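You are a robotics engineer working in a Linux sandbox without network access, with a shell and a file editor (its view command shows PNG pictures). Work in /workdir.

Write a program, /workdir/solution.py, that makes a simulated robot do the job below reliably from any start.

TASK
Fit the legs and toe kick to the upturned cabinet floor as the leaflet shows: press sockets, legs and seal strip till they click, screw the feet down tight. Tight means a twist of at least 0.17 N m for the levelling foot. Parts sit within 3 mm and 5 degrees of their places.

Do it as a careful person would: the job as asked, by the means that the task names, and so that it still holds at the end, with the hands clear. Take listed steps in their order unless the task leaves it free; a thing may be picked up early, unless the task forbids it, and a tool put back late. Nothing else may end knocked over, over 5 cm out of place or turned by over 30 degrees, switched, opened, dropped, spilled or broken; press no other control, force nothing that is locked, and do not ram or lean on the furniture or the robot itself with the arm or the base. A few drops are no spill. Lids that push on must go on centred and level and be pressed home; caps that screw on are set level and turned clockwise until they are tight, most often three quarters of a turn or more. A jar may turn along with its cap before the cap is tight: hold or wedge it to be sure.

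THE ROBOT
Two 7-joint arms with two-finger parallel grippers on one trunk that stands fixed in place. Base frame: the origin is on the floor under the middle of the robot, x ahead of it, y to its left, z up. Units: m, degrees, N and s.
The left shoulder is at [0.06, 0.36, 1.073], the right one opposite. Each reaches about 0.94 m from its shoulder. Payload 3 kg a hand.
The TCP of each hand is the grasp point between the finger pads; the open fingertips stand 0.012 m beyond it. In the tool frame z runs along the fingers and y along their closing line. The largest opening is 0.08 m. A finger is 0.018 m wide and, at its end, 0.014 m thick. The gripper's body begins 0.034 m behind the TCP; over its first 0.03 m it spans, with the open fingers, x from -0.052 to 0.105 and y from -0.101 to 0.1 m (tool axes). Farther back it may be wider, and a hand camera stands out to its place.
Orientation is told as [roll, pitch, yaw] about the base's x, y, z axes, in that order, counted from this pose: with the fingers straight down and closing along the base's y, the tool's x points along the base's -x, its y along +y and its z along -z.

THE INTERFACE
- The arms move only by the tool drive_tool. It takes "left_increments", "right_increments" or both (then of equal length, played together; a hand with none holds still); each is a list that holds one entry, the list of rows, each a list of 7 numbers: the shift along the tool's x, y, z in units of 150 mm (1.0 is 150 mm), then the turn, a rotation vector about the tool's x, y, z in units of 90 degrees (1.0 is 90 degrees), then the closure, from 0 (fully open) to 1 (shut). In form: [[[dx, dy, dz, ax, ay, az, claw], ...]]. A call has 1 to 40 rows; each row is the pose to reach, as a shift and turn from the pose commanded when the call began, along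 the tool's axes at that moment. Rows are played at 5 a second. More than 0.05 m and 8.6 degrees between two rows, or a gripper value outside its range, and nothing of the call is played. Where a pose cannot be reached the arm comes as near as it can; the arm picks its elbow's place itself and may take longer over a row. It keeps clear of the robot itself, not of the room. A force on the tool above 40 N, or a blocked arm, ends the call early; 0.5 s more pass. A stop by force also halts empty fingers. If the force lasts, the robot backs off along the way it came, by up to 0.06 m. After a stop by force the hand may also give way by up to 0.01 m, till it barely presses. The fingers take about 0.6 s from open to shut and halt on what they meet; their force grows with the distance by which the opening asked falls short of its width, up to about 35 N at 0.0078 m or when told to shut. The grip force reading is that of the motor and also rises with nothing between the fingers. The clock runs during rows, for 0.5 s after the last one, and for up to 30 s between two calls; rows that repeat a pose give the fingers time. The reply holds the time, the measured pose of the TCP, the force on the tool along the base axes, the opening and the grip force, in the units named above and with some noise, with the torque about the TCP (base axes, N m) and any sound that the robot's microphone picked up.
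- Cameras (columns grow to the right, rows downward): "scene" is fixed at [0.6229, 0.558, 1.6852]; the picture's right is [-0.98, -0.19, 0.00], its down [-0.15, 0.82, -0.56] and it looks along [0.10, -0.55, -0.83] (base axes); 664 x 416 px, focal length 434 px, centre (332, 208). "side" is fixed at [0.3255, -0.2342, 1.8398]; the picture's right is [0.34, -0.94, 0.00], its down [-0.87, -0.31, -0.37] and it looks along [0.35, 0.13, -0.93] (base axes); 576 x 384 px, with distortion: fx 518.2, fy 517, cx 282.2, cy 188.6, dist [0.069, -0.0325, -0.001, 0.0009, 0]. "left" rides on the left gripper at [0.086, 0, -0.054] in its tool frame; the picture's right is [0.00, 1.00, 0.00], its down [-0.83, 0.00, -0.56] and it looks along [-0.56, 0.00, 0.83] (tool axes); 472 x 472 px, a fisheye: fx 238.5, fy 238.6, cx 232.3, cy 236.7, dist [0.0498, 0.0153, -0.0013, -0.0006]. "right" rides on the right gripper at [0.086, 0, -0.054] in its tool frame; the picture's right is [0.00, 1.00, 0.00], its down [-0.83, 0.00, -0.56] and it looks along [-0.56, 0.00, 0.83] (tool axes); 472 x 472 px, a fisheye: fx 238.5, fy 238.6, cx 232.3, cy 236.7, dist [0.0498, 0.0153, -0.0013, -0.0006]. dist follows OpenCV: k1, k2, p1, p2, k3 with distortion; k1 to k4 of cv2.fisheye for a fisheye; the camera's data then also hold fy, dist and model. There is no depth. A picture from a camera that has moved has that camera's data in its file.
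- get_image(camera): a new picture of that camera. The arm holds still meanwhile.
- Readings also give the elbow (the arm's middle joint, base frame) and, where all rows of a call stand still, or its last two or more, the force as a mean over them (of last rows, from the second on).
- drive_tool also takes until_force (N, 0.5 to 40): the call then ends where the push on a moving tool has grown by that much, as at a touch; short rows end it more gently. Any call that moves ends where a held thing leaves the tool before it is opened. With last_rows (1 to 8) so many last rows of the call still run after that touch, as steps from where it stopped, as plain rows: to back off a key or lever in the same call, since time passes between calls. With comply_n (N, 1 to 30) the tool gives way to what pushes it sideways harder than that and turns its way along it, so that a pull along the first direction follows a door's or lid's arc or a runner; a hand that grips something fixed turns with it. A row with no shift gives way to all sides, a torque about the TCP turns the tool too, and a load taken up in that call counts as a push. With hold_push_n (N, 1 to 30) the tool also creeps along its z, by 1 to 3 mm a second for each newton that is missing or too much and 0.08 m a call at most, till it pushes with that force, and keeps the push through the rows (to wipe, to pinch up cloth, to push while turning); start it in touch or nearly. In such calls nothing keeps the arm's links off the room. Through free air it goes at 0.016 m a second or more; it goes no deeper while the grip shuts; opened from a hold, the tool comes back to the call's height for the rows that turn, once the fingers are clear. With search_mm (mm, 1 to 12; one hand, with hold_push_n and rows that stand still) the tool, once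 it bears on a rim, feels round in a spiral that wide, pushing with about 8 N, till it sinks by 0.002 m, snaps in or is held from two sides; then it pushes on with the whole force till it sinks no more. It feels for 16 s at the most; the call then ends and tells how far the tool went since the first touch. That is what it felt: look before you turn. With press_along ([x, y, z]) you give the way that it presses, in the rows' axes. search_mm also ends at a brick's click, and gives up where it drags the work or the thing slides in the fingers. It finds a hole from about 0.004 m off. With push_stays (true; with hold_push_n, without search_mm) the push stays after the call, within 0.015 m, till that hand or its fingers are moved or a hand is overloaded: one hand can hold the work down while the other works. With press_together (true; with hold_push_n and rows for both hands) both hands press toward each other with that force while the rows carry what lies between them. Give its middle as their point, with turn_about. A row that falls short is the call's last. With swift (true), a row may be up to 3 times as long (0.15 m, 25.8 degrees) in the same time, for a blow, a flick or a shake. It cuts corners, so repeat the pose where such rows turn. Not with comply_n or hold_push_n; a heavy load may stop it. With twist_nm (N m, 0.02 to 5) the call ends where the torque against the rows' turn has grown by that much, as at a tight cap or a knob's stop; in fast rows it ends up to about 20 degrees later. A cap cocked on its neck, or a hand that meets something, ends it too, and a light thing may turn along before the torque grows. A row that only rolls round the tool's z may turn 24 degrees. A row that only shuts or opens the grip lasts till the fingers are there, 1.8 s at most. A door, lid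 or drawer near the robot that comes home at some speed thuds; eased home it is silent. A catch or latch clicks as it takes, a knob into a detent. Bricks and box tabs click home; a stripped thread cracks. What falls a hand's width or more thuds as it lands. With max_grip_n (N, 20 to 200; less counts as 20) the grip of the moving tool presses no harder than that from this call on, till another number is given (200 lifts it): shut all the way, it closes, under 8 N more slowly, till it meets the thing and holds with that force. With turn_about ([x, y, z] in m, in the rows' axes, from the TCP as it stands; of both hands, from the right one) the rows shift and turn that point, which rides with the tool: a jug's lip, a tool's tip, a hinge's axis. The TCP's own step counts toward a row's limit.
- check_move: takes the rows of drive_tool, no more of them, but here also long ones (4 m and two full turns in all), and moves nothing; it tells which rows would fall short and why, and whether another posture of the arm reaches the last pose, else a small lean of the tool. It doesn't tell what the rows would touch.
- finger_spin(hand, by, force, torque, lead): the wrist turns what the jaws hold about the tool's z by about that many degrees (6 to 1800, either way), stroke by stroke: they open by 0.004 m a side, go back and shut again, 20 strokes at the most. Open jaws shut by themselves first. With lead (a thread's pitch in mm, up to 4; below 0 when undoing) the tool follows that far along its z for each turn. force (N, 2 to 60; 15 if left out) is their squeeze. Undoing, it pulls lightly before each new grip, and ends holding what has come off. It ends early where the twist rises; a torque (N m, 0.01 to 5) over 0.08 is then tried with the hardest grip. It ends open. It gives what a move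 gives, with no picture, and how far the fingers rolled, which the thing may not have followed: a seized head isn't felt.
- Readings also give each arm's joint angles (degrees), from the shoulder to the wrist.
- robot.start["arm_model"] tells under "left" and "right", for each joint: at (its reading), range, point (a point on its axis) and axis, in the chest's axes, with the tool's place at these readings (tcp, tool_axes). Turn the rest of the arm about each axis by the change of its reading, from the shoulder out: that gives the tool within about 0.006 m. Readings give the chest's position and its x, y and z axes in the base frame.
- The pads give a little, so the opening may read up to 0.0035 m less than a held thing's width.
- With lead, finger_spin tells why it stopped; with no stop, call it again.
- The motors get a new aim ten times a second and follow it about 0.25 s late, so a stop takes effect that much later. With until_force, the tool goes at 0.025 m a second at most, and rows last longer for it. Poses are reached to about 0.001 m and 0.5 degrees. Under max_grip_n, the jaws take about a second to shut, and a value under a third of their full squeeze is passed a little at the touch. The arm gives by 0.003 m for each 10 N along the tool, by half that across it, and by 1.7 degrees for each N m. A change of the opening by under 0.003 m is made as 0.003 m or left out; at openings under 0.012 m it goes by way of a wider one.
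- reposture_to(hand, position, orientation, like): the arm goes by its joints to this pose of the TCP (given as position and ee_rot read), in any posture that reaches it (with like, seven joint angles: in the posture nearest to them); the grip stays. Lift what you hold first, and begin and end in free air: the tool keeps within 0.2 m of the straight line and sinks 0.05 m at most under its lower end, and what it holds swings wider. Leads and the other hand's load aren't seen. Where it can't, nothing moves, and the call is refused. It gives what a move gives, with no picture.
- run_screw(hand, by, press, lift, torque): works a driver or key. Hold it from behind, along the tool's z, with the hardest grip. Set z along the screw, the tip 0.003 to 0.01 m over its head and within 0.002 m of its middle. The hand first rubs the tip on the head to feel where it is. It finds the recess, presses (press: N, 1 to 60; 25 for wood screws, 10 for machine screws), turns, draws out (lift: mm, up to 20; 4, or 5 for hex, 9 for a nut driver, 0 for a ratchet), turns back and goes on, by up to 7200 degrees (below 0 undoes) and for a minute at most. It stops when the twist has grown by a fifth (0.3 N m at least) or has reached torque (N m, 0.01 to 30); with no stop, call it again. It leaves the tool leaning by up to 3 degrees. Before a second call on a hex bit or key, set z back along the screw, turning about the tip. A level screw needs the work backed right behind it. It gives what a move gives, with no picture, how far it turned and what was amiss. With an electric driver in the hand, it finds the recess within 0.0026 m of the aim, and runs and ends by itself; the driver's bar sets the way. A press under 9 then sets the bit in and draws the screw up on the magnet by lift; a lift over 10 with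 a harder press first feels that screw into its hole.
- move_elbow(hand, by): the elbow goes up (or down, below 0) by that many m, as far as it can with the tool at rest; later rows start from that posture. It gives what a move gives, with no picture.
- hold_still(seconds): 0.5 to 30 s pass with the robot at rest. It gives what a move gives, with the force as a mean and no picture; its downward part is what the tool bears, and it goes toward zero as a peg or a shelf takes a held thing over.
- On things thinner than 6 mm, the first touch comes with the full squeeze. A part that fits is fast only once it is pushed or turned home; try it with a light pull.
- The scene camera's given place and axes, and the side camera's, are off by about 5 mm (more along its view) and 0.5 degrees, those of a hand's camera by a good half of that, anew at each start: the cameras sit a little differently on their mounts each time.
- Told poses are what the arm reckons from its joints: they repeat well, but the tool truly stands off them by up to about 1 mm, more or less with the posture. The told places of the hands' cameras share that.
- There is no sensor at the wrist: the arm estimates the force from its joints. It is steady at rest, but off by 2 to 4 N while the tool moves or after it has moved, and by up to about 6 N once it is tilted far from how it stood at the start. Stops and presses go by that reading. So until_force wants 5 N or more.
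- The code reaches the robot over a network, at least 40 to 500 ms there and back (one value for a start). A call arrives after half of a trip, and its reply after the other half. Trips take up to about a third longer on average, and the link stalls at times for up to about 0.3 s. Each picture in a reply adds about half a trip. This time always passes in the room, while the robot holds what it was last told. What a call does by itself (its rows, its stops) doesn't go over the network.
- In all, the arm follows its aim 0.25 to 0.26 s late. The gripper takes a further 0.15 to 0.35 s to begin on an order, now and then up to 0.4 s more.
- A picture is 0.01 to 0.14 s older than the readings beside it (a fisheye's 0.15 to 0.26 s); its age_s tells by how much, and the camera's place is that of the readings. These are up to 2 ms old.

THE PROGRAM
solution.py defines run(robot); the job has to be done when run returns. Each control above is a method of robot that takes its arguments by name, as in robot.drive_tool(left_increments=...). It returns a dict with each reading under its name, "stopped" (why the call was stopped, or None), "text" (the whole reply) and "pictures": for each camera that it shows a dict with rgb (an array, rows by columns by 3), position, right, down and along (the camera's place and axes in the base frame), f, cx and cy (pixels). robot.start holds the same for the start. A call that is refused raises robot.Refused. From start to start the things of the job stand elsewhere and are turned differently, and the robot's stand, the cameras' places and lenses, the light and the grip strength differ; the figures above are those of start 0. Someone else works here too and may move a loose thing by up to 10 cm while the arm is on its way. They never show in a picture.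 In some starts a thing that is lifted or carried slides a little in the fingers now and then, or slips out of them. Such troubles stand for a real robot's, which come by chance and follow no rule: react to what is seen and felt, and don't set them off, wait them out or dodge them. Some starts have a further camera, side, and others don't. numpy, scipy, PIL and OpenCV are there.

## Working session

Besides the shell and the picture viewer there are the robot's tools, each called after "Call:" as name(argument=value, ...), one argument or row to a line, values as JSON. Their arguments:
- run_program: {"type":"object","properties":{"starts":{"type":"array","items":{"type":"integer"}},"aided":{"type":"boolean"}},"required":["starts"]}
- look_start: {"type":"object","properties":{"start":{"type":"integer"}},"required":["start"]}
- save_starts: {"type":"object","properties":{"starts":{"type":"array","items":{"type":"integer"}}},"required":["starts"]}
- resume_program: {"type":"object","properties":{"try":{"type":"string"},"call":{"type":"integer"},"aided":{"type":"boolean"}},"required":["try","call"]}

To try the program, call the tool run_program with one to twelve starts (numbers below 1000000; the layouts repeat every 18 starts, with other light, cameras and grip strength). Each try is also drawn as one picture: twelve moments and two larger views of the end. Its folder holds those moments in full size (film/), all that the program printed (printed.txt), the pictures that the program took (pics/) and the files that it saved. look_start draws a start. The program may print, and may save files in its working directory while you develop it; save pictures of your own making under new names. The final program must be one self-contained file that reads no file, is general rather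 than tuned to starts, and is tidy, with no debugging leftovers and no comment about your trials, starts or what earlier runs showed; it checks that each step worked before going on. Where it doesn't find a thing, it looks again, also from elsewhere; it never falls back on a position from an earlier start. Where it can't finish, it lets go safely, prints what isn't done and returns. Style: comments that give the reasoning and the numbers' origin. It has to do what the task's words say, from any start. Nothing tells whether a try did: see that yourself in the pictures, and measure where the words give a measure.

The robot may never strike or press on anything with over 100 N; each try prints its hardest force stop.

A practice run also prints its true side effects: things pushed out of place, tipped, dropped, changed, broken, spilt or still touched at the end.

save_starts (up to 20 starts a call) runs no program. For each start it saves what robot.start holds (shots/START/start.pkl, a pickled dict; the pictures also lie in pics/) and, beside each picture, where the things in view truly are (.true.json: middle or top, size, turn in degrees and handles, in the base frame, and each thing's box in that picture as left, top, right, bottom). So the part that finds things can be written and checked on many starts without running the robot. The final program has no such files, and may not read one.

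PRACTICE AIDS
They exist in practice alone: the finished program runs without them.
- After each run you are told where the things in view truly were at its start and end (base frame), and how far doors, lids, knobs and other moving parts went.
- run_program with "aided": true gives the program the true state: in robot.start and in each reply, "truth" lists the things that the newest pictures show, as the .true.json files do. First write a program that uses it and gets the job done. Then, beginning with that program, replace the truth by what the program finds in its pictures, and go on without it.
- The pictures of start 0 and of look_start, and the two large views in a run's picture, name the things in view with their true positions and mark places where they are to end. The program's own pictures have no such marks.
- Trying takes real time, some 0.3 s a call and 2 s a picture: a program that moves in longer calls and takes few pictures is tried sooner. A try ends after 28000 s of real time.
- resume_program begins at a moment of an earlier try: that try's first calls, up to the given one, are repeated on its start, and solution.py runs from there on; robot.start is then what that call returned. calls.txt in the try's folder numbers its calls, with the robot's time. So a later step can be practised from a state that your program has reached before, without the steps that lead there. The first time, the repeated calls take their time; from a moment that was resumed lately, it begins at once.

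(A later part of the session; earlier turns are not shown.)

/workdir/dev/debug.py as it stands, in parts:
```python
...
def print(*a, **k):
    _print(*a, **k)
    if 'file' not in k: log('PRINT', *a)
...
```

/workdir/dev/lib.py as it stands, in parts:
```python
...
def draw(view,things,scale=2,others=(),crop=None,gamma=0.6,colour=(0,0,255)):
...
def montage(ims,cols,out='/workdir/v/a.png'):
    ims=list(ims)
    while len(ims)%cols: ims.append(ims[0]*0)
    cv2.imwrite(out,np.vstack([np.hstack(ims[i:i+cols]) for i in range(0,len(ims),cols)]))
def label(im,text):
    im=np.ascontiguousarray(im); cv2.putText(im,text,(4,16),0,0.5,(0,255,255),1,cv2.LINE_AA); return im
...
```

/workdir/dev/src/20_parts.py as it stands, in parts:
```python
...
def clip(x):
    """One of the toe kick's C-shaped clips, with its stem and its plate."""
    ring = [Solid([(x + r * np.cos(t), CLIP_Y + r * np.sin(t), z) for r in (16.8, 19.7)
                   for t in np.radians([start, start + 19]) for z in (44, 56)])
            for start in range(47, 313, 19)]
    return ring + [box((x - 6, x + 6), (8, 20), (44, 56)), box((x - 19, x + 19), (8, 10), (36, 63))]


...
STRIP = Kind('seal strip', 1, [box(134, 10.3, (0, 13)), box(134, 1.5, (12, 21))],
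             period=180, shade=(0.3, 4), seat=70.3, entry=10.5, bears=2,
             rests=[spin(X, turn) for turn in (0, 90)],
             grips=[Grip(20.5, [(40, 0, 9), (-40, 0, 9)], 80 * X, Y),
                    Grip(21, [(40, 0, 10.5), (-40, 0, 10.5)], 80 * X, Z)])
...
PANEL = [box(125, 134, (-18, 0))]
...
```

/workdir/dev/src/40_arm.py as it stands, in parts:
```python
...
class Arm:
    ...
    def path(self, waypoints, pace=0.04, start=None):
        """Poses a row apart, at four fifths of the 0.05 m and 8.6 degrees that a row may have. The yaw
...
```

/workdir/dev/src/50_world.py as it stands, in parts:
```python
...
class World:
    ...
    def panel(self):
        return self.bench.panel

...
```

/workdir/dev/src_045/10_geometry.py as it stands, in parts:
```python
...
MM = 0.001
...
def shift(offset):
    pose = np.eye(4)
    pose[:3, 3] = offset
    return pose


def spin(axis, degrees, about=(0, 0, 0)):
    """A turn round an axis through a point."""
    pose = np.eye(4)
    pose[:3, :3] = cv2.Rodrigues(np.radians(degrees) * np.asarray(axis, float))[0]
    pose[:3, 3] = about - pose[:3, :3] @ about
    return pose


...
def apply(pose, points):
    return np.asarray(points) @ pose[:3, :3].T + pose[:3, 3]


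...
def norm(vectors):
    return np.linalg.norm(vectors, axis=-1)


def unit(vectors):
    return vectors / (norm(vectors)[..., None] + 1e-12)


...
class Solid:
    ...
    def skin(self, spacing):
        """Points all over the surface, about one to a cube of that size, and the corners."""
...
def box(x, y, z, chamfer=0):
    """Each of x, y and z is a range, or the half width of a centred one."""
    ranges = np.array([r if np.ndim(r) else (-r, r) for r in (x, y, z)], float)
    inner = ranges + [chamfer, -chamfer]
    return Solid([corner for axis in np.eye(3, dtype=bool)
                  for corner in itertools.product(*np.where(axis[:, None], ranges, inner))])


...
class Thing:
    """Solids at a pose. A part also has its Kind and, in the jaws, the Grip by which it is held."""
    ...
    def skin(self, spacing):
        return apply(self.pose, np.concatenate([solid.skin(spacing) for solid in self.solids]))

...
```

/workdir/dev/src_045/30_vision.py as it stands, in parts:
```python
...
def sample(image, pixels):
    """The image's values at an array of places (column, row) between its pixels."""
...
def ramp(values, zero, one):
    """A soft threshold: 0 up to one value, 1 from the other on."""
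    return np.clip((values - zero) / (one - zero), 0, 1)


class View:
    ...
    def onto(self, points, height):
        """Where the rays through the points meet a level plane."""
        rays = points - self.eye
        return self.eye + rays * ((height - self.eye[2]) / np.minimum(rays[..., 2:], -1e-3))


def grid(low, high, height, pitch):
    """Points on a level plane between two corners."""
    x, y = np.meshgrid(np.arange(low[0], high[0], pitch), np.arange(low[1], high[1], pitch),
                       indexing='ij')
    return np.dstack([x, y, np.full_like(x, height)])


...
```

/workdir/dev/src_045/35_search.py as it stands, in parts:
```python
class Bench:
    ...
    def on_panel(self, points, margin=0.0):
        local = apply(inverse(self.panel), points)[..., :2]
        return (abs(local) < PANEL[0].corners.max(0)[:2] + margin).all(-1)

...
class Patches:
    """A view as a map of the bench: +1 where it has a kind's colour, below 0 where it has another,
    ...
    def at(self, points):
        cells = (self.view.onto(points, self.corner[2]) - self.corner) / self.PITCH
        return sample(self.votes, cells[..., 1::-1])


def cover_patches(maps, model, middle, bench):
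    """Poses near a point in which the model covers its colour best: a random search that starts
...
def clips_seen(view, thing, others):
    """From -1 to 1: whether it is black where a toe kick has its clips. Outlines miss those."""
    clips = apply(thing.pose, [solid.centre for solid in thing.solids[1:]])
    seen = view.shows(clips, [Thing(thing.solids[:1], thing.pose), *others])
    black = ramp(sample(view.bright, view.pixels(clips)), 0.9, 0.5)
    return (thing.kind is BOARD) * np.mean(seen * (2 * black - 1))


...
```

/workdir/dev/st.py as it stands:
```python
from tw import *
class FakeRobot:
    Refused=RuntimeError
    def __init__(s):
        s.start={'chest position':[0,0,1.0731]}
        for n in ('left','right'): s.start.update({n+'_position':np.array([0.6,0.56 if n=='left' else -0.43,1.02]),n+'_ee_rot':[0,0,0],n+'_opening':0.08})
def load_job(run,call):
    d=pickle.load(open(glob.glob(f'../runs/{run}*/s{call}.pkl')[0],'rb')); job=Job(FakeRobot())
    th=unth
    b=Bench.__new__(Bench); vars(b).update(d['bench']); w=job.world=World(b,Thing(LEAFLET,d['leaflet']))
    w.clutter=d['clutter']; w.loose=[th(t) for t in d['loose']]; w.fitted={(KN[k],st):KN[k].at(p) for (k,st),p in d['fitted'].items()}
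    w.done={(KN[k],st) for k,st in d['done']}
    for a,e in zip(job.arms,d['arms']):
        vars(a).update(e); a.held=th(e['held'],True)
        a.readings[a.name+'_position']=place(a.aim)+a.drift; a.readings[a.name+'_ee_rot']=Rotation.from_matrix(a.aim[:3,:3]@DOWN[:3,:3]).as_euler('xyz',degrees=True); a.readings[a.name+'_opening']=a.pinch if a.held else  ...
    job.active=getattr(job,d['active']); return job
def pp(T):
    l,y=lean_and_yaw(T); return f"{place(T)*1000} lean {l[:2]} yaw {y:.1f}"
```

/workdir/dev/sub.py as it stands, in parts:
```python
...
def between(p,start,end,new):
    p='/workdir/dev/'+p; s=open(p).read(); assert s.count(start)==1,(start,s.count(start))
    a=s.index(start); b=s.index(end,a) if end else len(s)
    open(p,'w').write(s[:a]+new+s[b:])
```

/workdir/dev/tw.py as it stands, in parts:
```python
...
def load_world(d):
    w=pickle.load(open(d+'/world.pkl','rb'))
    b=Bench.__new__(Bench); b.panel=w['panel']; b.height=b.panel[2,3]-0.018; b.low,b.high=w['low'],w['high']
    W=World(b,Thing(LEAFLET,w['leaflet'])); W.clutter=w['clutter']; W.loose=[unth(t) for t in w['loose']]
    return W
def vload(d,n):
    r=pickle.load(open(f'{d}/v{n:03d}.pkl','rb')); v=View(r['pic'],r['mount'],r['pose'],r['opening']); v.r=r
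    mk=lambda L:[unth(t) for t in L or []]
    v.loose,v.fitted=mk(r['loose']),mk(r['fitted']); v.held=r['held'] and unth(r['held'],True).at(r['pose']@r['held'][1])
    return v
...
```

```bash
cd /workdir/dev; for s in 70 72 75 77 78; do n=$(grep "ADVANCE seal" ../runs/050_start$s/log.txt | head -1 | cut -c2-5); echo "== $s"; W=190 ./B 050_start$s $n | grep -v "look\|found $\|fit " | head -26; done
```

```text
== 70
[ 749 1611.1] < screw_down None 3.4s 
[ 749 1611.1] < choose_grasp Grasp(right seal strip@[ 678.7 -440.3 731.1] g0 [ 718.72 -439.25 734.6 ] lean [0. 0.] yaw 1.5 cost 13) 0.4s 
[ 757 1627.1] DROP seal strip [ 677. -441. 747.] tilt 0
[ 760 1631.3] PRINT Trouble: the seal strip slipped out of the right hand.
[ 771 1646.5] found seal strip@[ 678.8 -441.5 731.1] 0.89
[ 771 1646.5] < choose_grasp Grasp(right seal strip@[ 678.8 -441.5 731.1] g0 [ 718.81 -440.39 734.6 ] lean [0. 0.] yaw 1.5 cost 13) 0.1s 
[ 780 1684.4] hold 88 seal strip moved [-0. 0.4 -0.1] 0.0 sup 0.99
[ 782 1690.1] DROP seal strip [ 637. -286. 872.] tilt 0
[ 785 1694.8] PRINT Trouble: the seal strip slipped out of the right hand.
[ 798 1714.1] found seal strip20@[ 637.6 -274.1 735.5] 0.77
[ 798 1714.1] < choose_grasp Grasp(left seal strip20@[ 637.6 -274.1 735.5] g0 AWKWARD [ 527.91 -300.53 745.04] lean [-18.2 -5.45] yaw -164.7 cost 9) 45.5s 
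[ 813 1775.0] PRINT Trouble: the left hand did not get hold of the seal strip.
[ 832 1806.4] found seal strip90@[ 634. -292. 730.9] 0.77
[ 832 1806.4] < choose_grasp Grasp(right seal strip90@[ 634. -292. 730.9] g1 [ 595.99 -306.39 735.98] lean [ 3.53 -9.35] yaw -159.3 cost 47) 1.8s 
[ 842 1841.0] hold 97 seal strip moved [ 1.3 -0.5 -3.9] 0.5 sup 0.93
[ 842 1841.0] > hand_over right [ 646.09 -150.27 899.27] lean [44.86 -0. ] yaw 179.6 Grasp(left seal strip45@[ 686.5 -144.3 893.6] g0 [ 726.01 -138.09 890.57] lean [-44.86 0. ] yaw 9.
[ 851 1857.2] hold 98 seal strip moved [-4.1 -6. 2.8] 1.4 sup 0.75
[ 854 1863.6] PRINT Trouble: the left hand did not get hold of the seal strip.
[ 858 1869.3] > hand_over right [ 650. -155.89 952.68] lean [44.69 0. ] yaw 178.3 Grasp(left seal strip45@[ 686.5 -144.3 948.6] g0 [ 726. -138.04 945.55] lean [-44.69 -0. ] yaw 9.
[ 868 1887.0] hold 99 seal strip moved [ 2.2 -3. -1.9] 0.1 sup 0.66
[ 871 1893.7] PRINT Trouble: the left hand did not get hold of the seal strip.
[ 874 1898.1] > lay_down right None
[ 874 1898.1] < choose_grasp Grasp(left seal strip90@[651.7 164.8 730.9] g1 [690.34 154.45 734.65] lean [0. 0.] yaw -15.0 cost 29) 4.6s 
[ 879 1912.7] DROP seal strip [ 689. -144. 968.] tilt 45
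[ 882 1917.1] PRINT Trouble: the seal strip slipped out of the right hand.
[ 960 2146.5] > rake list
== 72
[ 753 1445.5] < screw_down None 3.1s 
[ 753 1445.5] < choose_grasp Grasp(right seal strip@[ 700.6 -488. 731.4] g0 [ 740.08 -494.15 734.9 ] lean [0. 0.] yaw -8.9 cost 18) 0.4s 
[ 763 1461.7] hold 82 seal strip moved [-0. 0.5 -0.4] 0.1 sup 1.00
[ 765 1465.2] PRINT Trouble: the seal strip slipped out of the right hand.
[ 776 1477.7] found seal strip@[ 668. -355.5 731.4] 0.84
[ 776 1477.7] < choose_grasp Grasp(right seal strip@[ 668. -355.5 731.4] g0 [ 706.23 -343.88 734.9 ] lean [0. 0.] yaw 16.9 cost 37) 0.1s 
[ 784 1508.7] hold 87 seal strip moved [-0. 0.3 -1.1] 0.1 sup 1.00
[ 785 1511.0] DROP seal strip [ 651. -301. 873.] tilt 0
[ 788 1515.1] PRINT Trouble: the seal strip slipped out of the right hand.
[ 799 1528.2] found seal strip@[ 654.2 -310.3 731.4] 0.86
[ 799 1528.2] < choose_grasp Grasp(right seal strip@[ 654.2 -310.3 731.4] g0 [ 616.12 -324.52 736.28] lean [ 3.49 -9.37] yaw 20.4 cost 90) 0.4s 
[ 807 1558.6] DROP seal strip [ 655. -311. 767.] tilt 0
[ 810 1562.1] PRINT Trouble: the seal strip slipped out of the right hand.
[ 820 1574.1] found seal strip90@[ 655. -310.3 731.2] 0.87
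[ 820 1574.1] < choose_grasp Grasp(right seal strip90@[ 655. -310.3 731.2] g1 [ 616.1 -324.89 737.58] lean [ 8.76 -23.42] yaw -159.5 cost 67) 2.0s 
[ 830 1606.6] hold 96 seal strip moved [-0.5 -0. 4.5] 0.2 sup 0.97
[ 830 1606.6] > hand_over right [ 651.04 -165.55 888.5 ] lean [45.07 -0. ] yaw -179.8 Grasp(left seal strip45@[ 685.6 -145.7 868.9] g0 [ 721.79 -132.18 858.5 ] lean [-45.07 0. ] yaw -
[ 833 1611.7] DROP seal strip [ 679. -188. 921.] tilt 55
[ 836 1615.4] PRINT Trouble: the seal strip slipped out of the right hand.
[ 915 1824.1] > rake list
[ 915 1824.1] PRINT Trouble: no part of the next kind is in sight and in reach.
[ 986 2049.6] > rake list
[ 986 2049.6] PRINT Trouble: no part of the next kind is in sight and in reach.
[1059 2246.9] > rake list
[1059 2246.9] PRINT Trouble: no part of the next kind is in sight and in reach.
[1064 2272.7] PRINT Not done: seal strip.
== 75
[1254 2959.1] < choose_grasp Grasp(right seal strip@[ 761.7 -483.5 730.8] g0 [ 801.6 -486.05 734.3 ] lean [0. 0.] yaw -3.6 cost 14) 0.4s 
[1267 2980.8] hold 179 seal strip moved [-0. 0. -0.7] 0.1 sup 0.95
[1271 2988.2] DROP seal strip [ 635. -176. 872.] tilt 0
[1274 2992.0] PRINT Trouble: the seal strip slipped out of the right hand.
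[1354 3210.6] > rake list
[1354 3210.6] PRINT Trouble: no part of the next kind is in sight and in reach.
[1425 3430.3] > rake list
[1425 3430.3] PRINT Trouble: no part of the next kind is in sight and in reach.
[1497 3638.7] > rake list
[1497 3638.7] PRINT Trouble: no part of the next kind is in sight and in reach.
[1502 3662.7] PRINT Not done: seal strip.
[1502 3662.7] END cpu 1622.390658838
== 77
[ 829 1717.4] < choose_grasp Grasp(right seal strip@[ 746.4 -547.2 730.6] g0 [ 786.43 -547.79 734.1 ] lean [0. 0.] yaw -0.8 cost 15) 0.4s 
[ 839 1736.1] hold 85 seal strip moved [-0. 0.5 -0.7] 0.0 sup 0.99
[ 840 1738.6] DROP seal strip [ 730. -451. 783.] tilt 0
[ 843 1742.6] PRINT Trouble: the seal strip slipped out of the right hand.
[ 853 1755.8] found seal strip90@[ 730.5 -451.1 730.4] 0.83
[ 853 1755.8] < choose_grasp Grasp(right seal strip90@[ 730.5 -451.1 730.4] g1 [ 770.28 -446.45 734.15] lean [0. 0.] yaw 6.7 cost 25) 2.5s 
[ 862 1795.7] hold 90 seal strip moved [-0. 1. 2.9] 0.1 sup 0.98
[ 862 1795.7] > hand_over right [ 776.15 -199.89 872.06] lean [45.03 0. ] yaw -0.1 Grasp(left seal strip45@[ 736.2 -194.5 868.1] g0 [ 696.17 -192.79 869.6 ] lean [-45.03 0. ] yaw -0.
[ 870 1810.0] hold 91 seal strip moved [ 1.1 2.9 -1.9] 0.9 sup 0.77
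[ 879 1823.3] hold 92 seal strip moved [ 1.1 -1.4 6.8] 1.5 sup 0.47
[ 883 1831.6] DROP seal strip [ 653. -137. 852.] tilt 1
[ 886 1836.7] PRINT Trouble: the seal strip slipped out of the left hand.
[ 969 2074.9] > rake list
[ 969 2074.9] PRINT Trouble: no part of the next kind is in sight and in reach.
[1041 2285.1] > rake list
[1041 2285.1] PRINT Trouble: no part of the next kind is in sight and in reach.
[1114 2513.3] > rake list
[1114 2513.3] PRINT Trouble: no part of the next kind is in sight and in reach.
[1119 2530.6] PRINT Not done: seal strip.
[1119 2530.6] END cpu 642.83430758
== 78
[ 722 1422.4] < screw_down None 3.1s 
[ 722 1422.4] < choose_grasp Grasp(right seal strip@[ 664.7 -471.2 731.1] g0 [ 704.73 -471.8 734.6 ] lean [0. 0.] yaw -0.9 cost 14) 0.4s 
[ 731 1438.1] hold 79 seal strip moved [ 0. 0.3 -0.2] 0.1 sup 1.00
[ 735 1445.6] DROP seal strip [ 612. -165. 871.] tilt 0
[ 738 1449.7] PRINT Trouble: the seal strip slipped out of the right hand.
[ 817 1672.3] > rake list
[ 817 1672.3] PRINT Trouble: no part of the next kind is in sight and in reach.
[ 888 1904.9] > rake list
[ 888 1904.9] PRINT Trouble: no part of the next kind is in sight and in reach.
[ 962 2118.5] > rake list
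[ 962 2118.5] PRINT Trouble: no part of the next kind is in sight and in reach.
[ 967 2146.5] PRINT Not done: seal strip.
[ 967 2146.5] END cpu 559.399788456
```

```bash
cd /workdir/dev; for s in 70:882:960 72:836:915 75:1274:1354; do IFS=: read a b c <<< "$s"; echo == $a; grep "  look [0-9]\|found" ../runs/050_start$a/log.txt | awk -v a=$b -v b=$c '{s=substr($0,2,4)+0; if(s>=a && s<=b) print}' | sed 's/  */ /g; s/^\[[^]]*\]//' | cut -c1-80 | tr '\n' ';'; echo; done; cat lib.py | head -60
```

```text
== 70
 look 100 right ; look 101 right ; look 102 right ; found ; look 103 left ; look 104 left ; look 105 left ; found ; look 106 right ; look 107 right ; look 108 right ; found ; look 109 right ; look 110 right ; look 111 right ; found ; look 112 left ; look 113 left ; look 114 left ; found ; look 115 left ; look 116 left ; look 117 left ; found ;
== 72
 look 97 right ; look 98 right ; look 99 right ; found ; look 100 right ; look 101 right ; look 102 right ; found ; look 103 left ; look 104 left ; look 105 left ; found ; look 106 right ; look 107 right ; look 108 right ; found ; look 109 left ; look 110 left ; look 111 left ; found ; look 112 left ; look 113 left ; look 114 left ; found ;
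== 75
 look 180 right ; look 181 right ; look 182 right ; found ; look 183 left ; look 184 left ; look 185 left ; found ; look 186 right ; look 187 right ; look 188 right ; found ; look 189 left ; look 190 left ; look 191 left ; found ; look 192 right ; look 193 right ; look 194 right ; found ; look 195 left ; look 196 left ; look 197 left ; found ;
import glob,pickle,os,sys
def load(upto='99'):
    src=''.join(open(f).read() for f in sorted(glob.glob('/workdir/dev/src/*.py')) if os.path.basename(f)[:2]<=upto)
    g={'__name__':'__main__'}; open('/tmp/all.py','w').write(src); exec(compile(src,'/tmp/all.py','exec'),g); return g
globals().update({k:v for k,v in load(os.environ.get('UPTO','99')).items() if not k.startswith('__')})
np.set_printoptions(precision=2,suppress=True,linewidth=170)
def oldview(f,mount=np.zeros(6)):
    pic,p,R,o,t=pickle.load(open(f,'rb')); T=shift(p); T[:3,:3]=R
    return View(pic,mount,T,o)
NAMES={'leg socket':SOCKET,'cabinet leg':LEG,'levelling foot':FOOT,'toe kick board':BOARD,'floor seal strip':STRIP}
def from_truth(t):
    k=NAMES.get(t['name'])
    if k is None: return None
    x,y,z=t['centre']
    return k.resting(k.rests[k.delivered],np.array([x,y,0.72]),t['yaw'])
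def draw(view,things,scale=2,others=(),crop=None,gamma=0.6,colour=(0,0,255)):
    im=cv2.resize((255*(view.rgb[...,::-1]/255.)**gamma).astype(np.uint8),None,fx=scale,fy=scale,interpolation=cv2.INTER_CUBIC)
    P=[]
    for t in things:
        p,o=t.outline(view.eye,max(norm(t.centre-view.eye)/240*2.5,0.0005)); p=p[view.shows(p,[x for x in (*things,*others) if x is not t])]
        for u in view.pixels(p): cv2.circle(im,tuple(np.round(((u+0.5)*scale-0.5)*16).astype(int)),12,colour,-1,cv2.LINE_AA,4); P.append(u)
    if crop and P:
        c=((np.min(P,0)+np.max(P,0))/2*scale).astype(int)
        im=cv2.getRectSubPix(im,(crop,crop),tuple(c.astype(float)))
    return cv2.rotate(im,cv2.ROTATE_180)
def montage(ims,cols,out='/workdir/v/a.png'):
    ims=list(ims)
    while len(ims)%cols: ims.append(ims[0]*0)
    cv2.imwrite(out,np.vstack([np.hstack(ims[i:i+cols]) for i in range(0,len(ims),cols)]))
def label(im,text):
    im=np.ascontiguousarray(im); cv2.putText(im,text,(4,16),0,0.5,(0,255,255),1,cv2.LINE_AA); return im
import json
NOM=np.eye(4); NOM[:3,:3]=np.array([[0,1,0],[-0.8253,0,-0.5648],[-0.5648,0,0.8253]]).T; NOM[:3,3]=[0.086,0,-0.054]
def pngview(f,mount,opening):
    pic=json.load(open(f[:-4]+'.json')); pic['rgb']=cv2.imread(f)[...,::-1].copy()
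    C=shift(pic['position']); C[:3,:3]=np.array([pic['right'],pic['down'],pic['along']]).T
    return View(pic,mount,C@inverse(NOM),opening)
```

```bash
cd /workdir/dev; cat > t60.py <<'EOF'
from tw import *
ims=[]
for a in sys.argv[2:]:
    r,ns=a.split(':'); d=glob.glob('../runs/'+r+'*')[0]
    for n in map(int,ns.split(',')):
        v=vload(d,n); ims.append(label(draw(v,(v.loose+v.fitted+([v.held] if v.held else [])) if os.environ.get('ALL') else [],float(os.environ.get('SC',1)),gamma=float(os.environ.get('G',0.8))),r[-2:]+':'+str(n)))
montage(ims,int(sys.argv[1]))
EOF
python3 t60.py 3 050_start70:100,101,102 050_start72:97,98,99 050_start75:180,181,182
```

```text
(no output)
```

View /workdir/v/a.png

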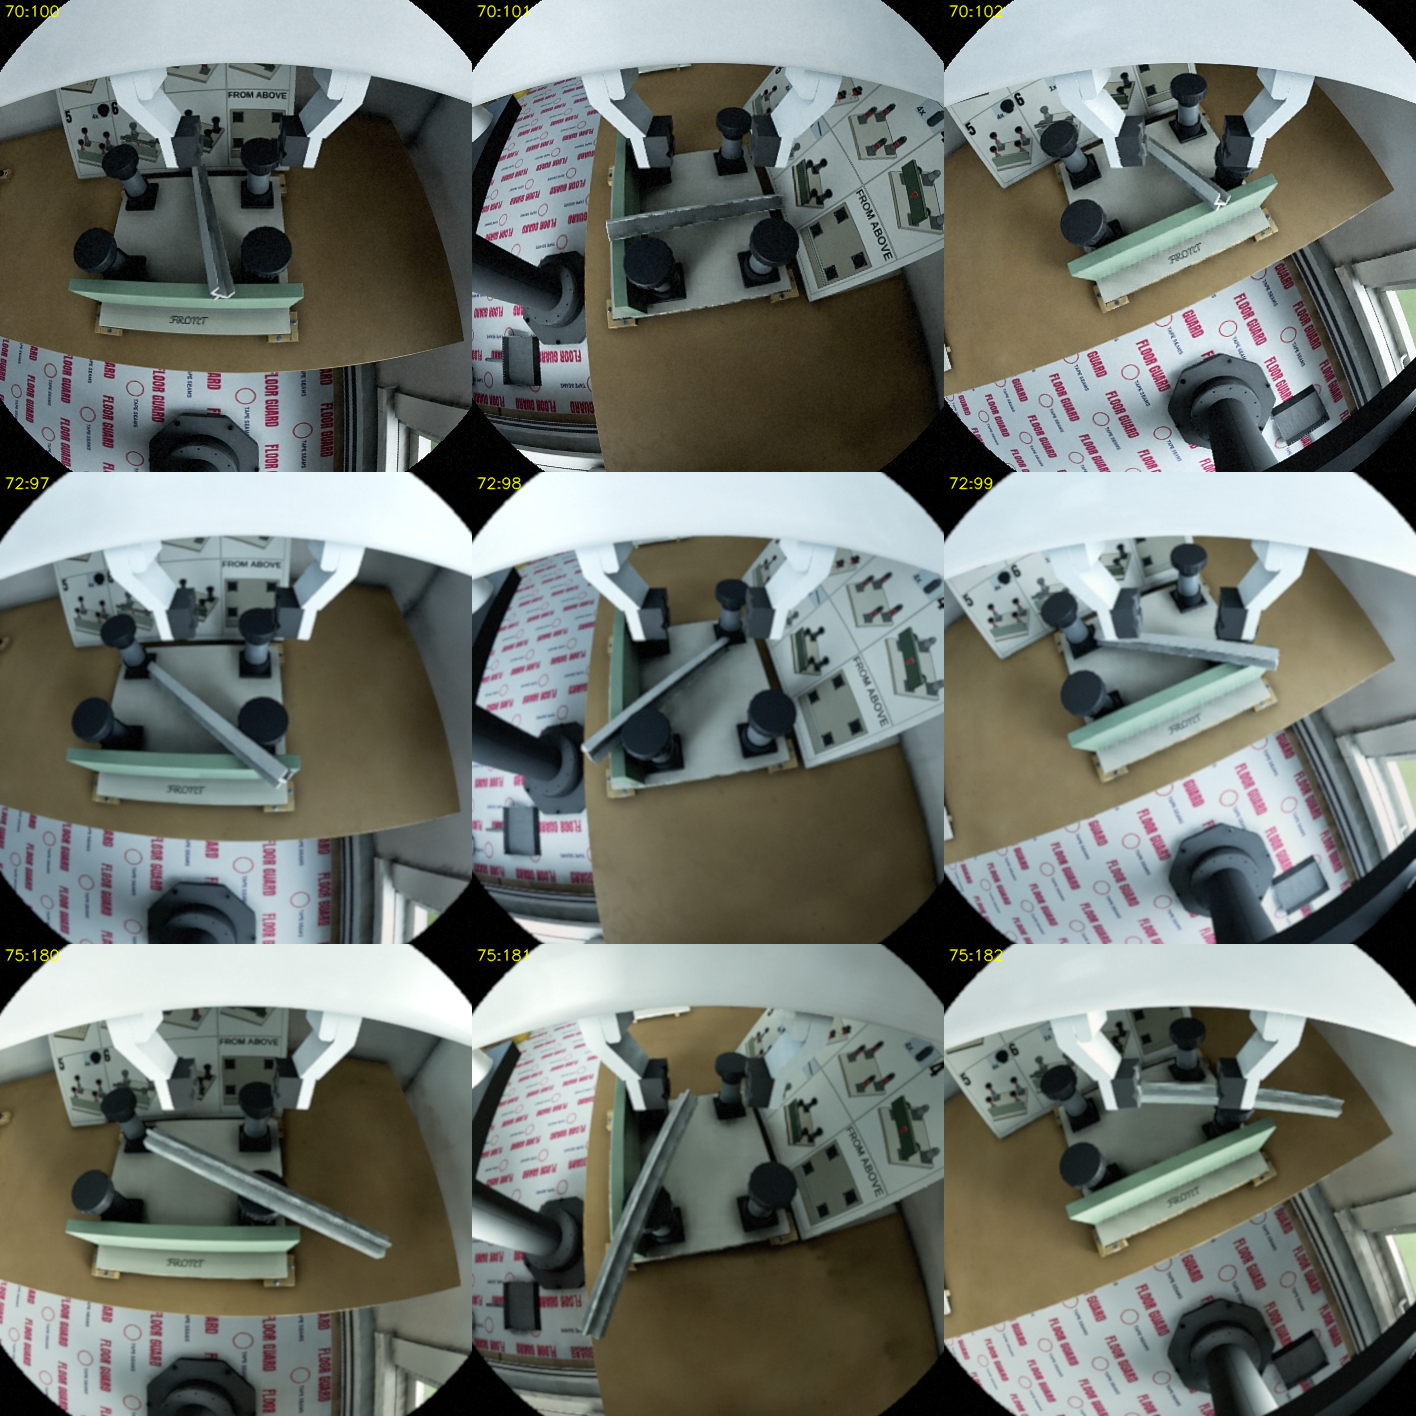

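```bash
cd /workdir/dev; cat > t61.py <<'EOF'
from st import *
ims=[]
def streak(v):
    g=cv2.Sobel(v.tone[...,1],cv2.CV_32F,1,0)+1j*cv2.Sobel(v.tone[...,1],cv2.CV_32F,0,1)
    g=g/8; m=abs(g); d=(g/(m+1e-6))**2*ramp(m,0.01,0.05)
    b=cv2.GaussianBlur(np.dstack([d.real,d.imag]).astype(np.float32),(0,0),4)
    return b
for a in sys.argv[2:]:
    r,ns=a.split(':'); d=glob.glob('../runs/'+r+'*')[0]; W=load_world(d)
    for n in map(int,ns.split(',')):
        v=vload(d,n); W.bench.panel=v.r['panel']; known=v.loose+v.fitted+[W.leaflet]
        P=Patches(v,STRIP,W.bench,known)
        s=norm(streak(v))
        a1=cv2.resize(((P.votes+1)*127).astype(np.uint8)[::-1,::-1],(472,472))
        ims+= [cv2.cvtColor(a1,8), cv2.cvtColor(cv2.rotate((s*255).clip(0,255).astype(np.uint8),cv2.ROTATE_180),8)]
montage(ims,int(sys.argv[1]))
EOF
python3 t61.py 4 050_start70:100,101 050_start72:97,98 050_start75:180,181
```

```text
(no output)
```

View /workdir/v/a.png

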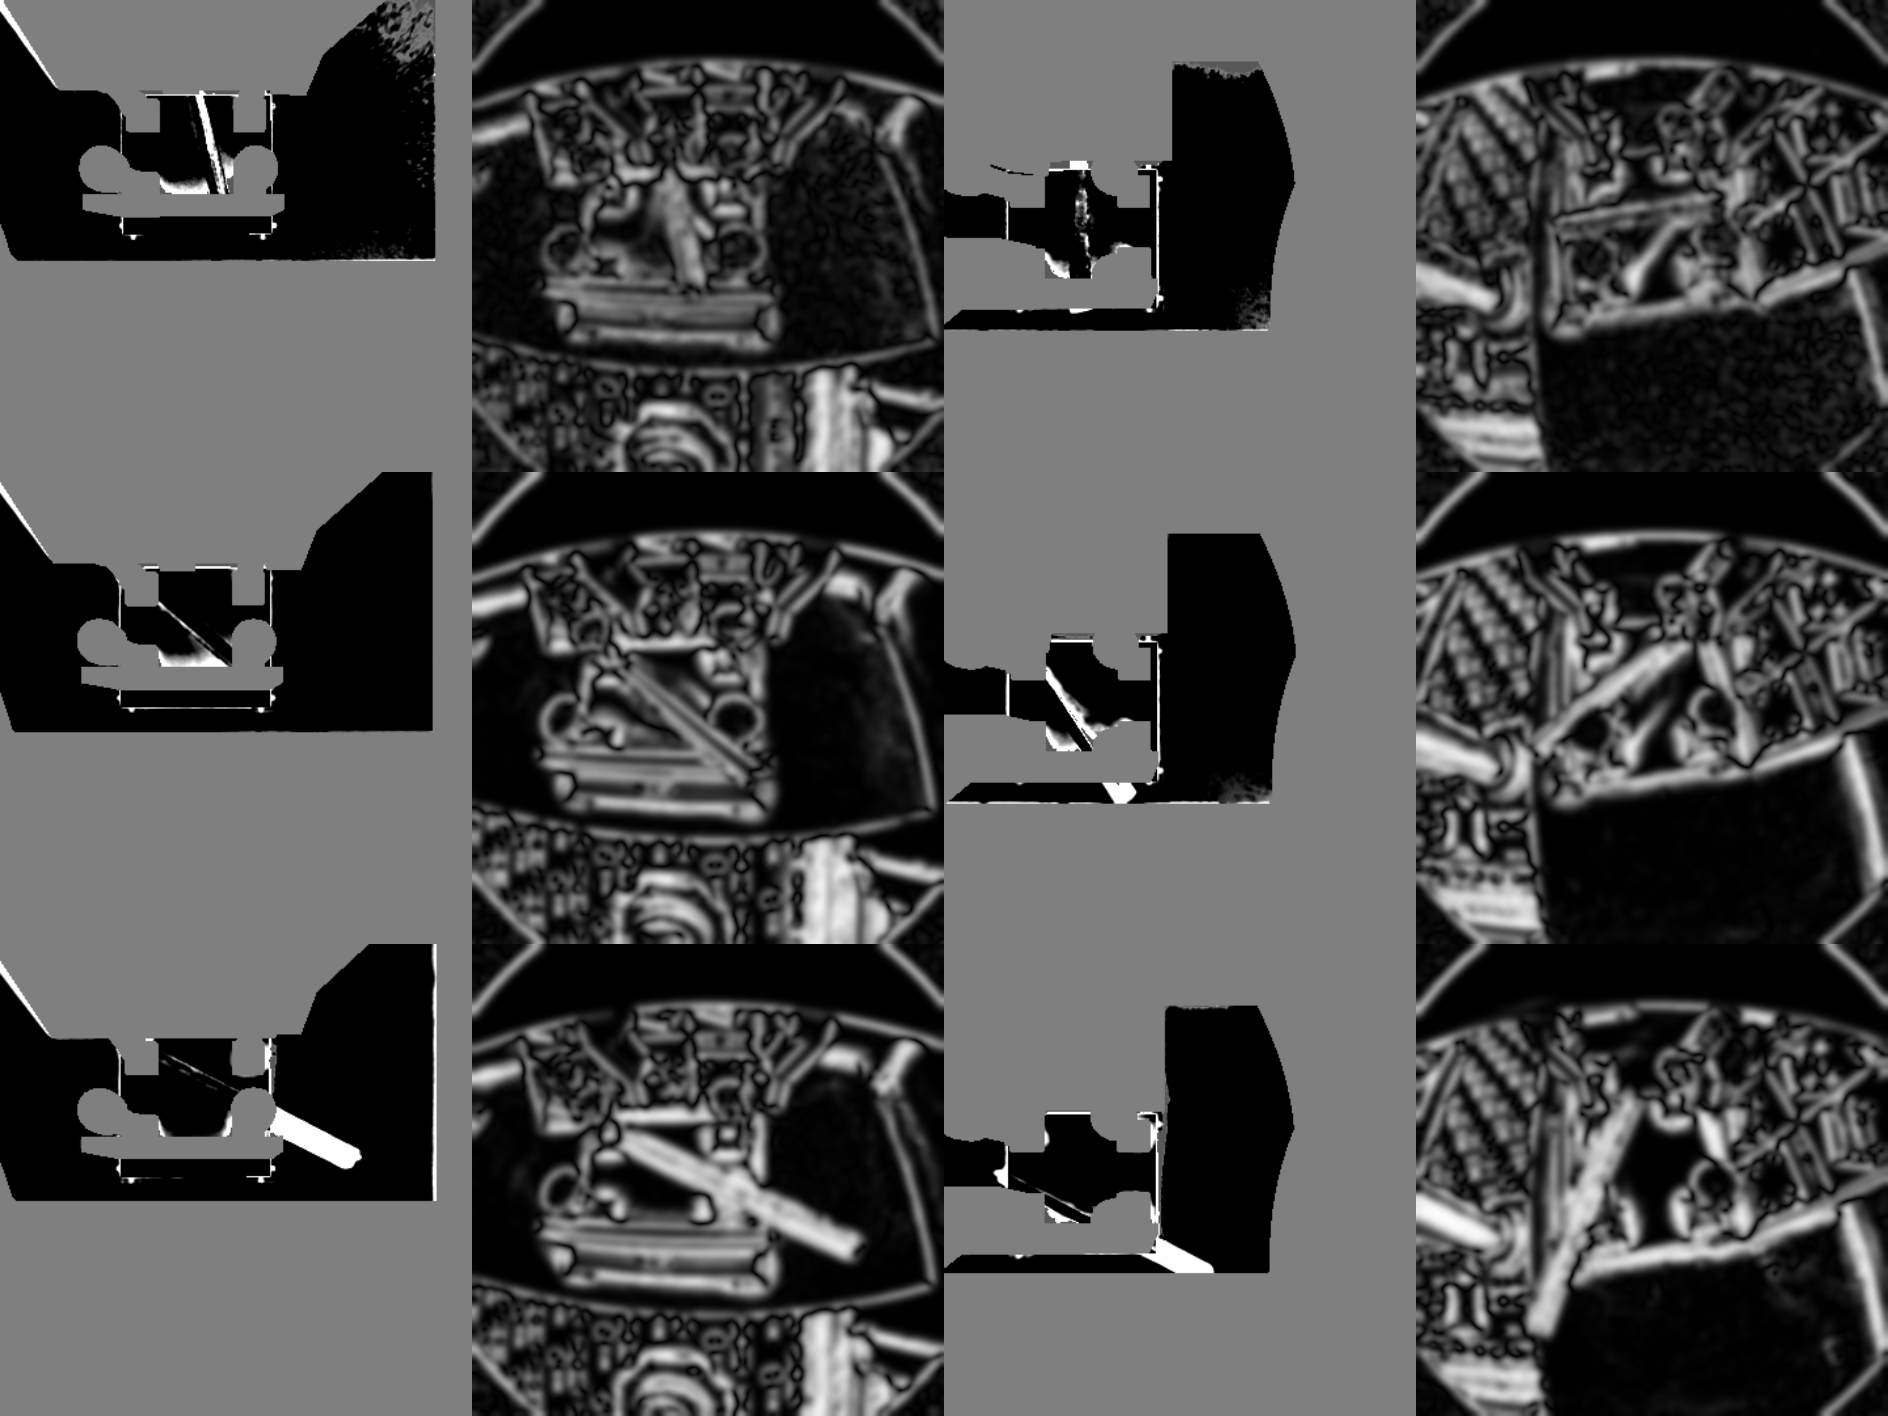

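```bash
cd /workdir/dev; cat > /tmp/p3.py <<'EOF'
import sys; sys.path.insert(0,'/workdir/dev')
from sub import *
between('src/35_search.py', "def tumbled(views, kind, area, bench, known):", "def clips_seen(",
'''def in_patches(views, kind, area, bench, known):
    """Rough poses where the views together leave room for something of the kind's colour."""
    maps, model = [Patches(view, kind, bench, known) for view in views], kind.at(np.eye(4))
    points = np.array([grid(*area, bench.height + height * MM, 6 * MM) for height in range(6, 120, 6)])
    votes = np.array([[patches.at(level) for level in points] for patches in maps])
    filled = (votes > -0.2).all(0) & ((votes > 0.5).sum(0) >= 2)
    density = uniform_filter(filled.astype(float), 5, mode='constant')
    for _ in range(kind.count):
        if density.max() < 0.25:        # of a 30 mm cube; even the thin strip fills more
            break
        near = norm(points - points[density == density.max()][0]) < 1.3 * model.radius
        density[near] = 0
        things = cover_patches(maps, model, points[near & filled].mean(0), bench)
        if model.radius > 0.1:      # these have the same silhouette when turned over
            things = [thing.at(thing.pose @ spin(axis, 180, model.solids[0].centre))
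                      for thing in things[:2] for axis in (0 * X, X, Y, Z)]
        yield from things


def streaks(view, bench, known):
    """For each pixel, how far the edges round it share one direction: a complex number at twice their
    angle, so that rising and falling edges add up. The edges that have to be there count little."""
    across, down = (cv2.Sobel(view.tone[..., 1], cv2.CV_32F, *order) / 8 for order in ((1, 0), (0, 1)))
    edges = np.exp(2j * np.arctan2(across, -down)) * ramp(np.hypot(across, down), 0.01, 0.05)
    lines = np.zeros(edges.shape, np.uint8)
    for thing in known + [Thing([box(*np.c_[bench.low, bench.high] / MM, (-1, 0))], shift(bench.height * Z))]:
        for solid in thing.solids[:2]:
            points = apply(thing.pose, solid.skin(4 * MM))
            ...


def tumbled(views, kind, area, bench, known):
    pass


''') if 0 else None
EOF
cat > t62.py <<'EOF'
from st import *
import time
def streaks(view, bench, known):
    across, down = (cv2.Sobel(view.tone[..., 1], cv2.CV_32F, *order) / 8 for order in ((1, 0), (0, 1)))
    twice = 2 * np.arctan2(across, -down)
    edges = np.dstack([np.cos(twice), np.sin(twice)]) * ramp(np.hypot(across, down), 0.01, 0.05)[..., None]
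    return cv2.GaussianBlur(edges, (0, 0), 4)

def along_streaks(views, area, bench, known):
    maps = [streaks(view, bench, known) for view in views]
    free = []
    for view in views:
        P = Patches(view, STRIP, bench, known)
        points = grid(view.eye - 0.45, view.eye + 0.45, bench.height, P.PITCH)
        rim = bench.on_panel(view.onto(points, bench.panel[2,3]), 0.015) & ~bench.on_panel(view.onto(points, bench.panel[2,3]), -0.008)
        P.votes = cv2.erode(((P.votes != 0) & ~rim).astype(np.float32), np.ones((5, 5)))
        free.append(P)
    marks = np.arange(-150, 151, 12) * MM
    sign = np.where(abs(marks) < 0.134, 1, -1)
    def scores(rods):
        yaw, slope = np.radians(rods[:, 3:].T)
        axis = np.c_[np.cos(yaw) * np.cos(slope), np.sin(yaw) * np.cos(slope), np.sin(slope)]
        points = rods[:, None, :3] + marks[:, None] * axis[:, None]
        total = 0
        for view, streak, P in zip(views, maps, free):
            pixels = view.pixels(points)
            run = np.gradient(pixels, axis=1)
            twice = 2 * np.arctan2(run[..., 1], run[..., 0])
            along = (sample(streak, pixels) * np.dstack([np.cos(twice), np.sin(twice)])).sum(-1)
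            total += (along.clip(0, 0.5) * (W0 + (1-W0) * P.at(points))) @ sign
        return total - 300 * np.maximum(bench.height + 0.01 - points[:, [2, -3], 2].min(1), 0)
    random = np.random.default_rng(0)
    rods = random.uniform([*area[0], bench.height + 0.01, 0, -25], [*area[1], bench.height + 0.14, 180, 25], (20000, 5))
    best = scores(rods)
    for count, sizes in ((300, np.geomspace(1, 0.4, 60)), (40, np.geomspace(1, 0.1, 200))):
        keep = np.argsort(-best)[:count]; rods, best = rods[keep], best[keep]
        for size in sizes:
            tried = rods + size * random.normal(size=rods.shape) * [0.012, 0.012, 0.012, 3, 4]
            new = scores(tried); better = new > best
            rods[better], best[better] = tried[better], new[better]
    out=[]
    for i in np.argsort(-best):
        if all(norm((rods[i]-r)*[1,1,1,.003,.003])>0.02 for _,r in out): out.append((best[i],rods[i]))
    return out
W0=float(os.environ.get('W0',0.3))
if __name__=='__main__':
  for a in sys.argv[1:]:
    r,ns=a.split(':'); d=glob.glob('../runs/'+r+'*')[0]; W=load_world(d); n=int(ns)
    vs=[vload(d,n+i) for i in range(3)]; v=vs[0]; W.bench.panel=v.r['panel']; known=v.loose+v.fitted+[W.leaflet,Thing(PANEL,W.panel)]
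    tr=[(t['centre'],t['yaw'],t['tilt']) for t in v.r['truth'] if 'strip' in t['name']]
    side=1 if v.r['name']=='left' else -1
    span = sorted(W.panel[1, 3] + side * np.array((-0.15, 0.2)))
    area = np.array([[W.bench.low[0], span[0]], [W.bench.high[0], span[1]]])
    t=time.time(); out=along_streaks(vs,area,W.bench,known)
    print(a,tr,f'{time.time()-t:.1f}s')
    for s,rod in out[:4]: print('    ',round(s,1),(rod*[1000,1000,1000,1,1]).round())
EOF
python3 t62.py 050_start70:100 050_start70:103 050_start72:97 050_start72:103 050_start75:180 050_start75:183
```

```text
050_start70:100 [([0.72, -0.105, 0.785], 14.0, 130)] 1.5s
     22.0 [ 707. -107.  800.   20.  -33.]
     21.8 [ 713. -105.  797.  198.   32.]
     21.3 [ 711. -107.  802.   17.  -27.]
     21.2 [ 691. -112.  812.   19.  -32.]
050_start70:103 [([0.72, -0.105, 0.785], 14.0, 130)] 1.4s
     18.6 [588. -94. 736.  90.   2.]
     18.0 [585. -84. 753.  92.  10.]
     17.9 [586. -75. 745.  90.   3.]
     16.9 [ 696. -124.  798.    3.  -32.]
050_start72:97 [([0.67, -0.108, 0.798], -135.0, 106)] 1.4s
     23.3 [ 674. -100.  790.   43.  -26.]
     22.9 [664. -96. 793.  50. -26.]
     21.9 [684. -89. 785.  39. -26.]
     20.7 [700. -87. 775.  37. -20.]
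050_start72:103 [([0.67, -0.108, 0.798], -135.0, 106)] 1.4s
     23.7 [674. -78. 824.  32. -40.]
     22.6 [668. -91. 818.  37. -33.]
     22.4 [ 671. -104.  789.   42.  -23.]
     22.2 [668. -98. 807.  40. -29.]
050_start75:180 [([0.643, -0.177, 0.851], 63.0, 0)] 1.4s
     24.4 [ 641. -187.  841.   64.    2.]
     23.4 [ 633. -193.  838.   63.    9.]
     23.0 [ 646. -176.  846.   63.   -7.]
     22.3 [698. -60. 803.  69. -30.]
050_start75:183 [([0.643, -0.177, 0.851], 63.0, 0)] 1.3s
     24.0 [ 687. -119.  816.   84.   42.]
     23.5 [ 688. -101.  831.   86.   45.]
     23.1 [587. -90. 738.  90.  -3.]
     22.4 [585. -92. 750.  91.   9.]
```

```bash
cd /workdir/dev; cat > t62.py <<'EOF'
from st import *
import time
E=lambda n,d: float(os.environ.get(n,d))
def streaks(view, blur):
    across, down = (cv2.Sobel(view.tone[..., 1], cv2.CV_32F, *order) / 8 for order in ((1, 0), (0, 1)))
    twice = 2 * np.arctan2(across, -down)
    edges = np.dstack([np.cos(twice), np.sin(twice)]) * ramp(np.hypot(across, down), 0.01, E('HI',0.08))[..., None]
    return cv2.GaussianBlur(edges, (0, 0), blur)

def along_streaks(views, area, bench, known):
    free = []
    for view in views:
        P = Patches(view, STRIP, bench, known)
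        points = grid(view.eye - 0.45, view.eye + 0.45, bench.height, P.PITCH)
        rim = bench.on_panel(view.onto(points, bench.panel[2,3]), 0.015) & ~bench.on_panel(view.onto(points, bench.panel[2,3]), -0.008)
        P.votes = cv2.erode(((P.votes != 0) & ~rim).astype(np.float32), np.ones((5, 5)))
        free.append(P)
    marks = np.arange(-150, 151, 12) * MM
    sign = np.where(abs(marks) < 0.134, 1, -1)
    def scores(rods, maps, flanks):
        yaw, slope = np.radians(rods[:, 3:].T)
        axis = np.c_[np.cos(yaw) * np.cos(slope), np.sin(yaw) * np.cos(slope), np.sin(slope)]
        line = rods[:, None, :3] + marks[:, None] * axis[:, None]
        total = 0
        for view, streak, P in zip(views, maps, free):
            aside = unit(np.cross(axis, rods[:, :3] - view.eye))[:, None]
            for offset, weight in flanks:
                points = line + offset * MM * aside
                pixels = view.pixels(points)
                run = np.gradient(pixels, axis=1)
                twice = 2 * np.arctan2(run[..., 1], run[..., 0])
                along = (sample(streak, pixels) * np.dstack([np.cos(twice), np.sin(twice)])).sum(-1)
                total += weight * (along.clip(0, 1) * (W0 + (1-W0) * P.at(points))) @ (sign if weight > 0 else sign > 0)
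        return total - 300 * np.maximum(bench.height + 0.01 - line[:, [2, -3], 2].min(1), 0)
    random = np.random.default_rng(0)
    rods = random.uniform([*area[0], bench.height + 0.01, 0, -25], [*area[1], bench.height + 0.14, 180, 25], (20000, 5))
    R=E('R',10.5)
    for count, sizes, blur, flanks in ((400, np.geomspace(1, 0.4, 40), 4, [(0,1)]), (100, np.geomspace(0.7, 0.05, 200), E('B',2), [(-R-7,-1),(-R,1),(R,1),(R+7,-1)])):
        maps=[streaks(view, blur) for view in views]
        best = scores(rods, maps, flanks)
        keep = np.argsort(-best)[:count]; rods, best = rods[keep], best[keep]
        for size in sizes:
            tried = rods + size * random.normal(size=rods.shape) * [0.012, 0.012, 0.012, 3, 4] + 0.5*(random.random((count,1))<0.5)*(random.permutation(rods)-random.permutation(rods))
            new = scores(tried, maps, flanks); better = new > best
            rods[better], best[better] = tried[better], new[better]
    out=[]
    for i in np.argsort(-best):
        if all(norm((rods[i]-r)*[1,1,1,.003,.003])>0.02 for _,r in out): out.append((best[i],rods[i]))
    return out
W0=E('W0',0.3)
if __name__=='__main__':
  for a in sys.argv[1:]:
    r,ns=a.split(':'); d=glob.glob('../runs/'+r+'*')[0]; W=load_world(d); n=int(ns)
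    vs=[vload(d,n+i) for i in range(3)]; v=vs[0]; W.bench.panel=v.r['panel']; known=v.loose+v.fitted+[W.leaflet,Thing(PANEL,W.panel)]
    tr=[(t['centre'],t['yaw'],t['tilt']) for t in v.r['truth'] if 'strip' in t['name']]
    side=1 if v.r['name']=='left' else -1
    span = sorted(W.panel[1, 3] + side * np.array((-0.15, 0.2)))
    area = np.array([[W.bench.low[0], span[0]], [W.bench.high[0], span[1]]])
    t=time.time(); out=along_streaks(vs,area,W.bench,known)
    print(a,tr,f'{time.time()-t:.1f}s')
    for s,rod in out[:3]: print('    ',round(s,1),(rod*[1000,1000,1000,1,1]).round())
EOF
python3 t62.py 050_start70:100 050_start70:103 050_start72:97 050_start72:103 050_start75:180 050_start75:183
```

```text
050_start70:100 [([0.72, -0.105, 0.785], 14.0, 130)] 2.8s
     37.4 [ 724. -106.  784.   14.  -22.]
     35.6 [ 701. -112.  794.   14.  -22.]
     35.6 [ 703. -111.  794.  193.   23.]
050_start70:103 [([0.72, -0.105, 0.785], 14.0, 130)] 2.7s
     24.8 [ 697. -132.  769.   15.  -18.]
     24.8 [ 694. -119.  789.    6.  -29.]
     23.6 [ 721. -124.  763.   17.  -14.]
050_start72:97 [([0.67, -0.108, 0.798], -135.0, 106)] 2.7s
     29.5 [ 672. -106.  797.   45.  -22.]
     27.5 [ 677. -102.  794.   41.  -29.]
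     27.3 [694. -86. 785.  43. -25.]
050_start72:103 [([0.67, -0.108, 0.798], -135.0, 106)] 2.7s
     29.6 [669. -85. 799.  40. -29.]
     29.2 [661. -89. 810.  45. -22.]
     27.3 [683. -72. 790.  42. -27.]
050_start75:180 [([0.643, -0.177, 0.851], 63.0, 0)] 2.6s
     50.5 [ 640. -179.  846.   62.   -0.]
     44.3 [ 632. -189.  851.   65.    4.]
     44.3 [ 627. -204.  847.   63.    0.]
050_start75:183 [([0.643, -0.177, 0.851], 63.0, 0)] 2.7s
     54.1 [ 638. -174.  854.   61.   -2.]
     50.8 [ 644. -164.  851.   59.   -7.]
     48.0 [ 644. -155.  858.   55.  -13.]
```

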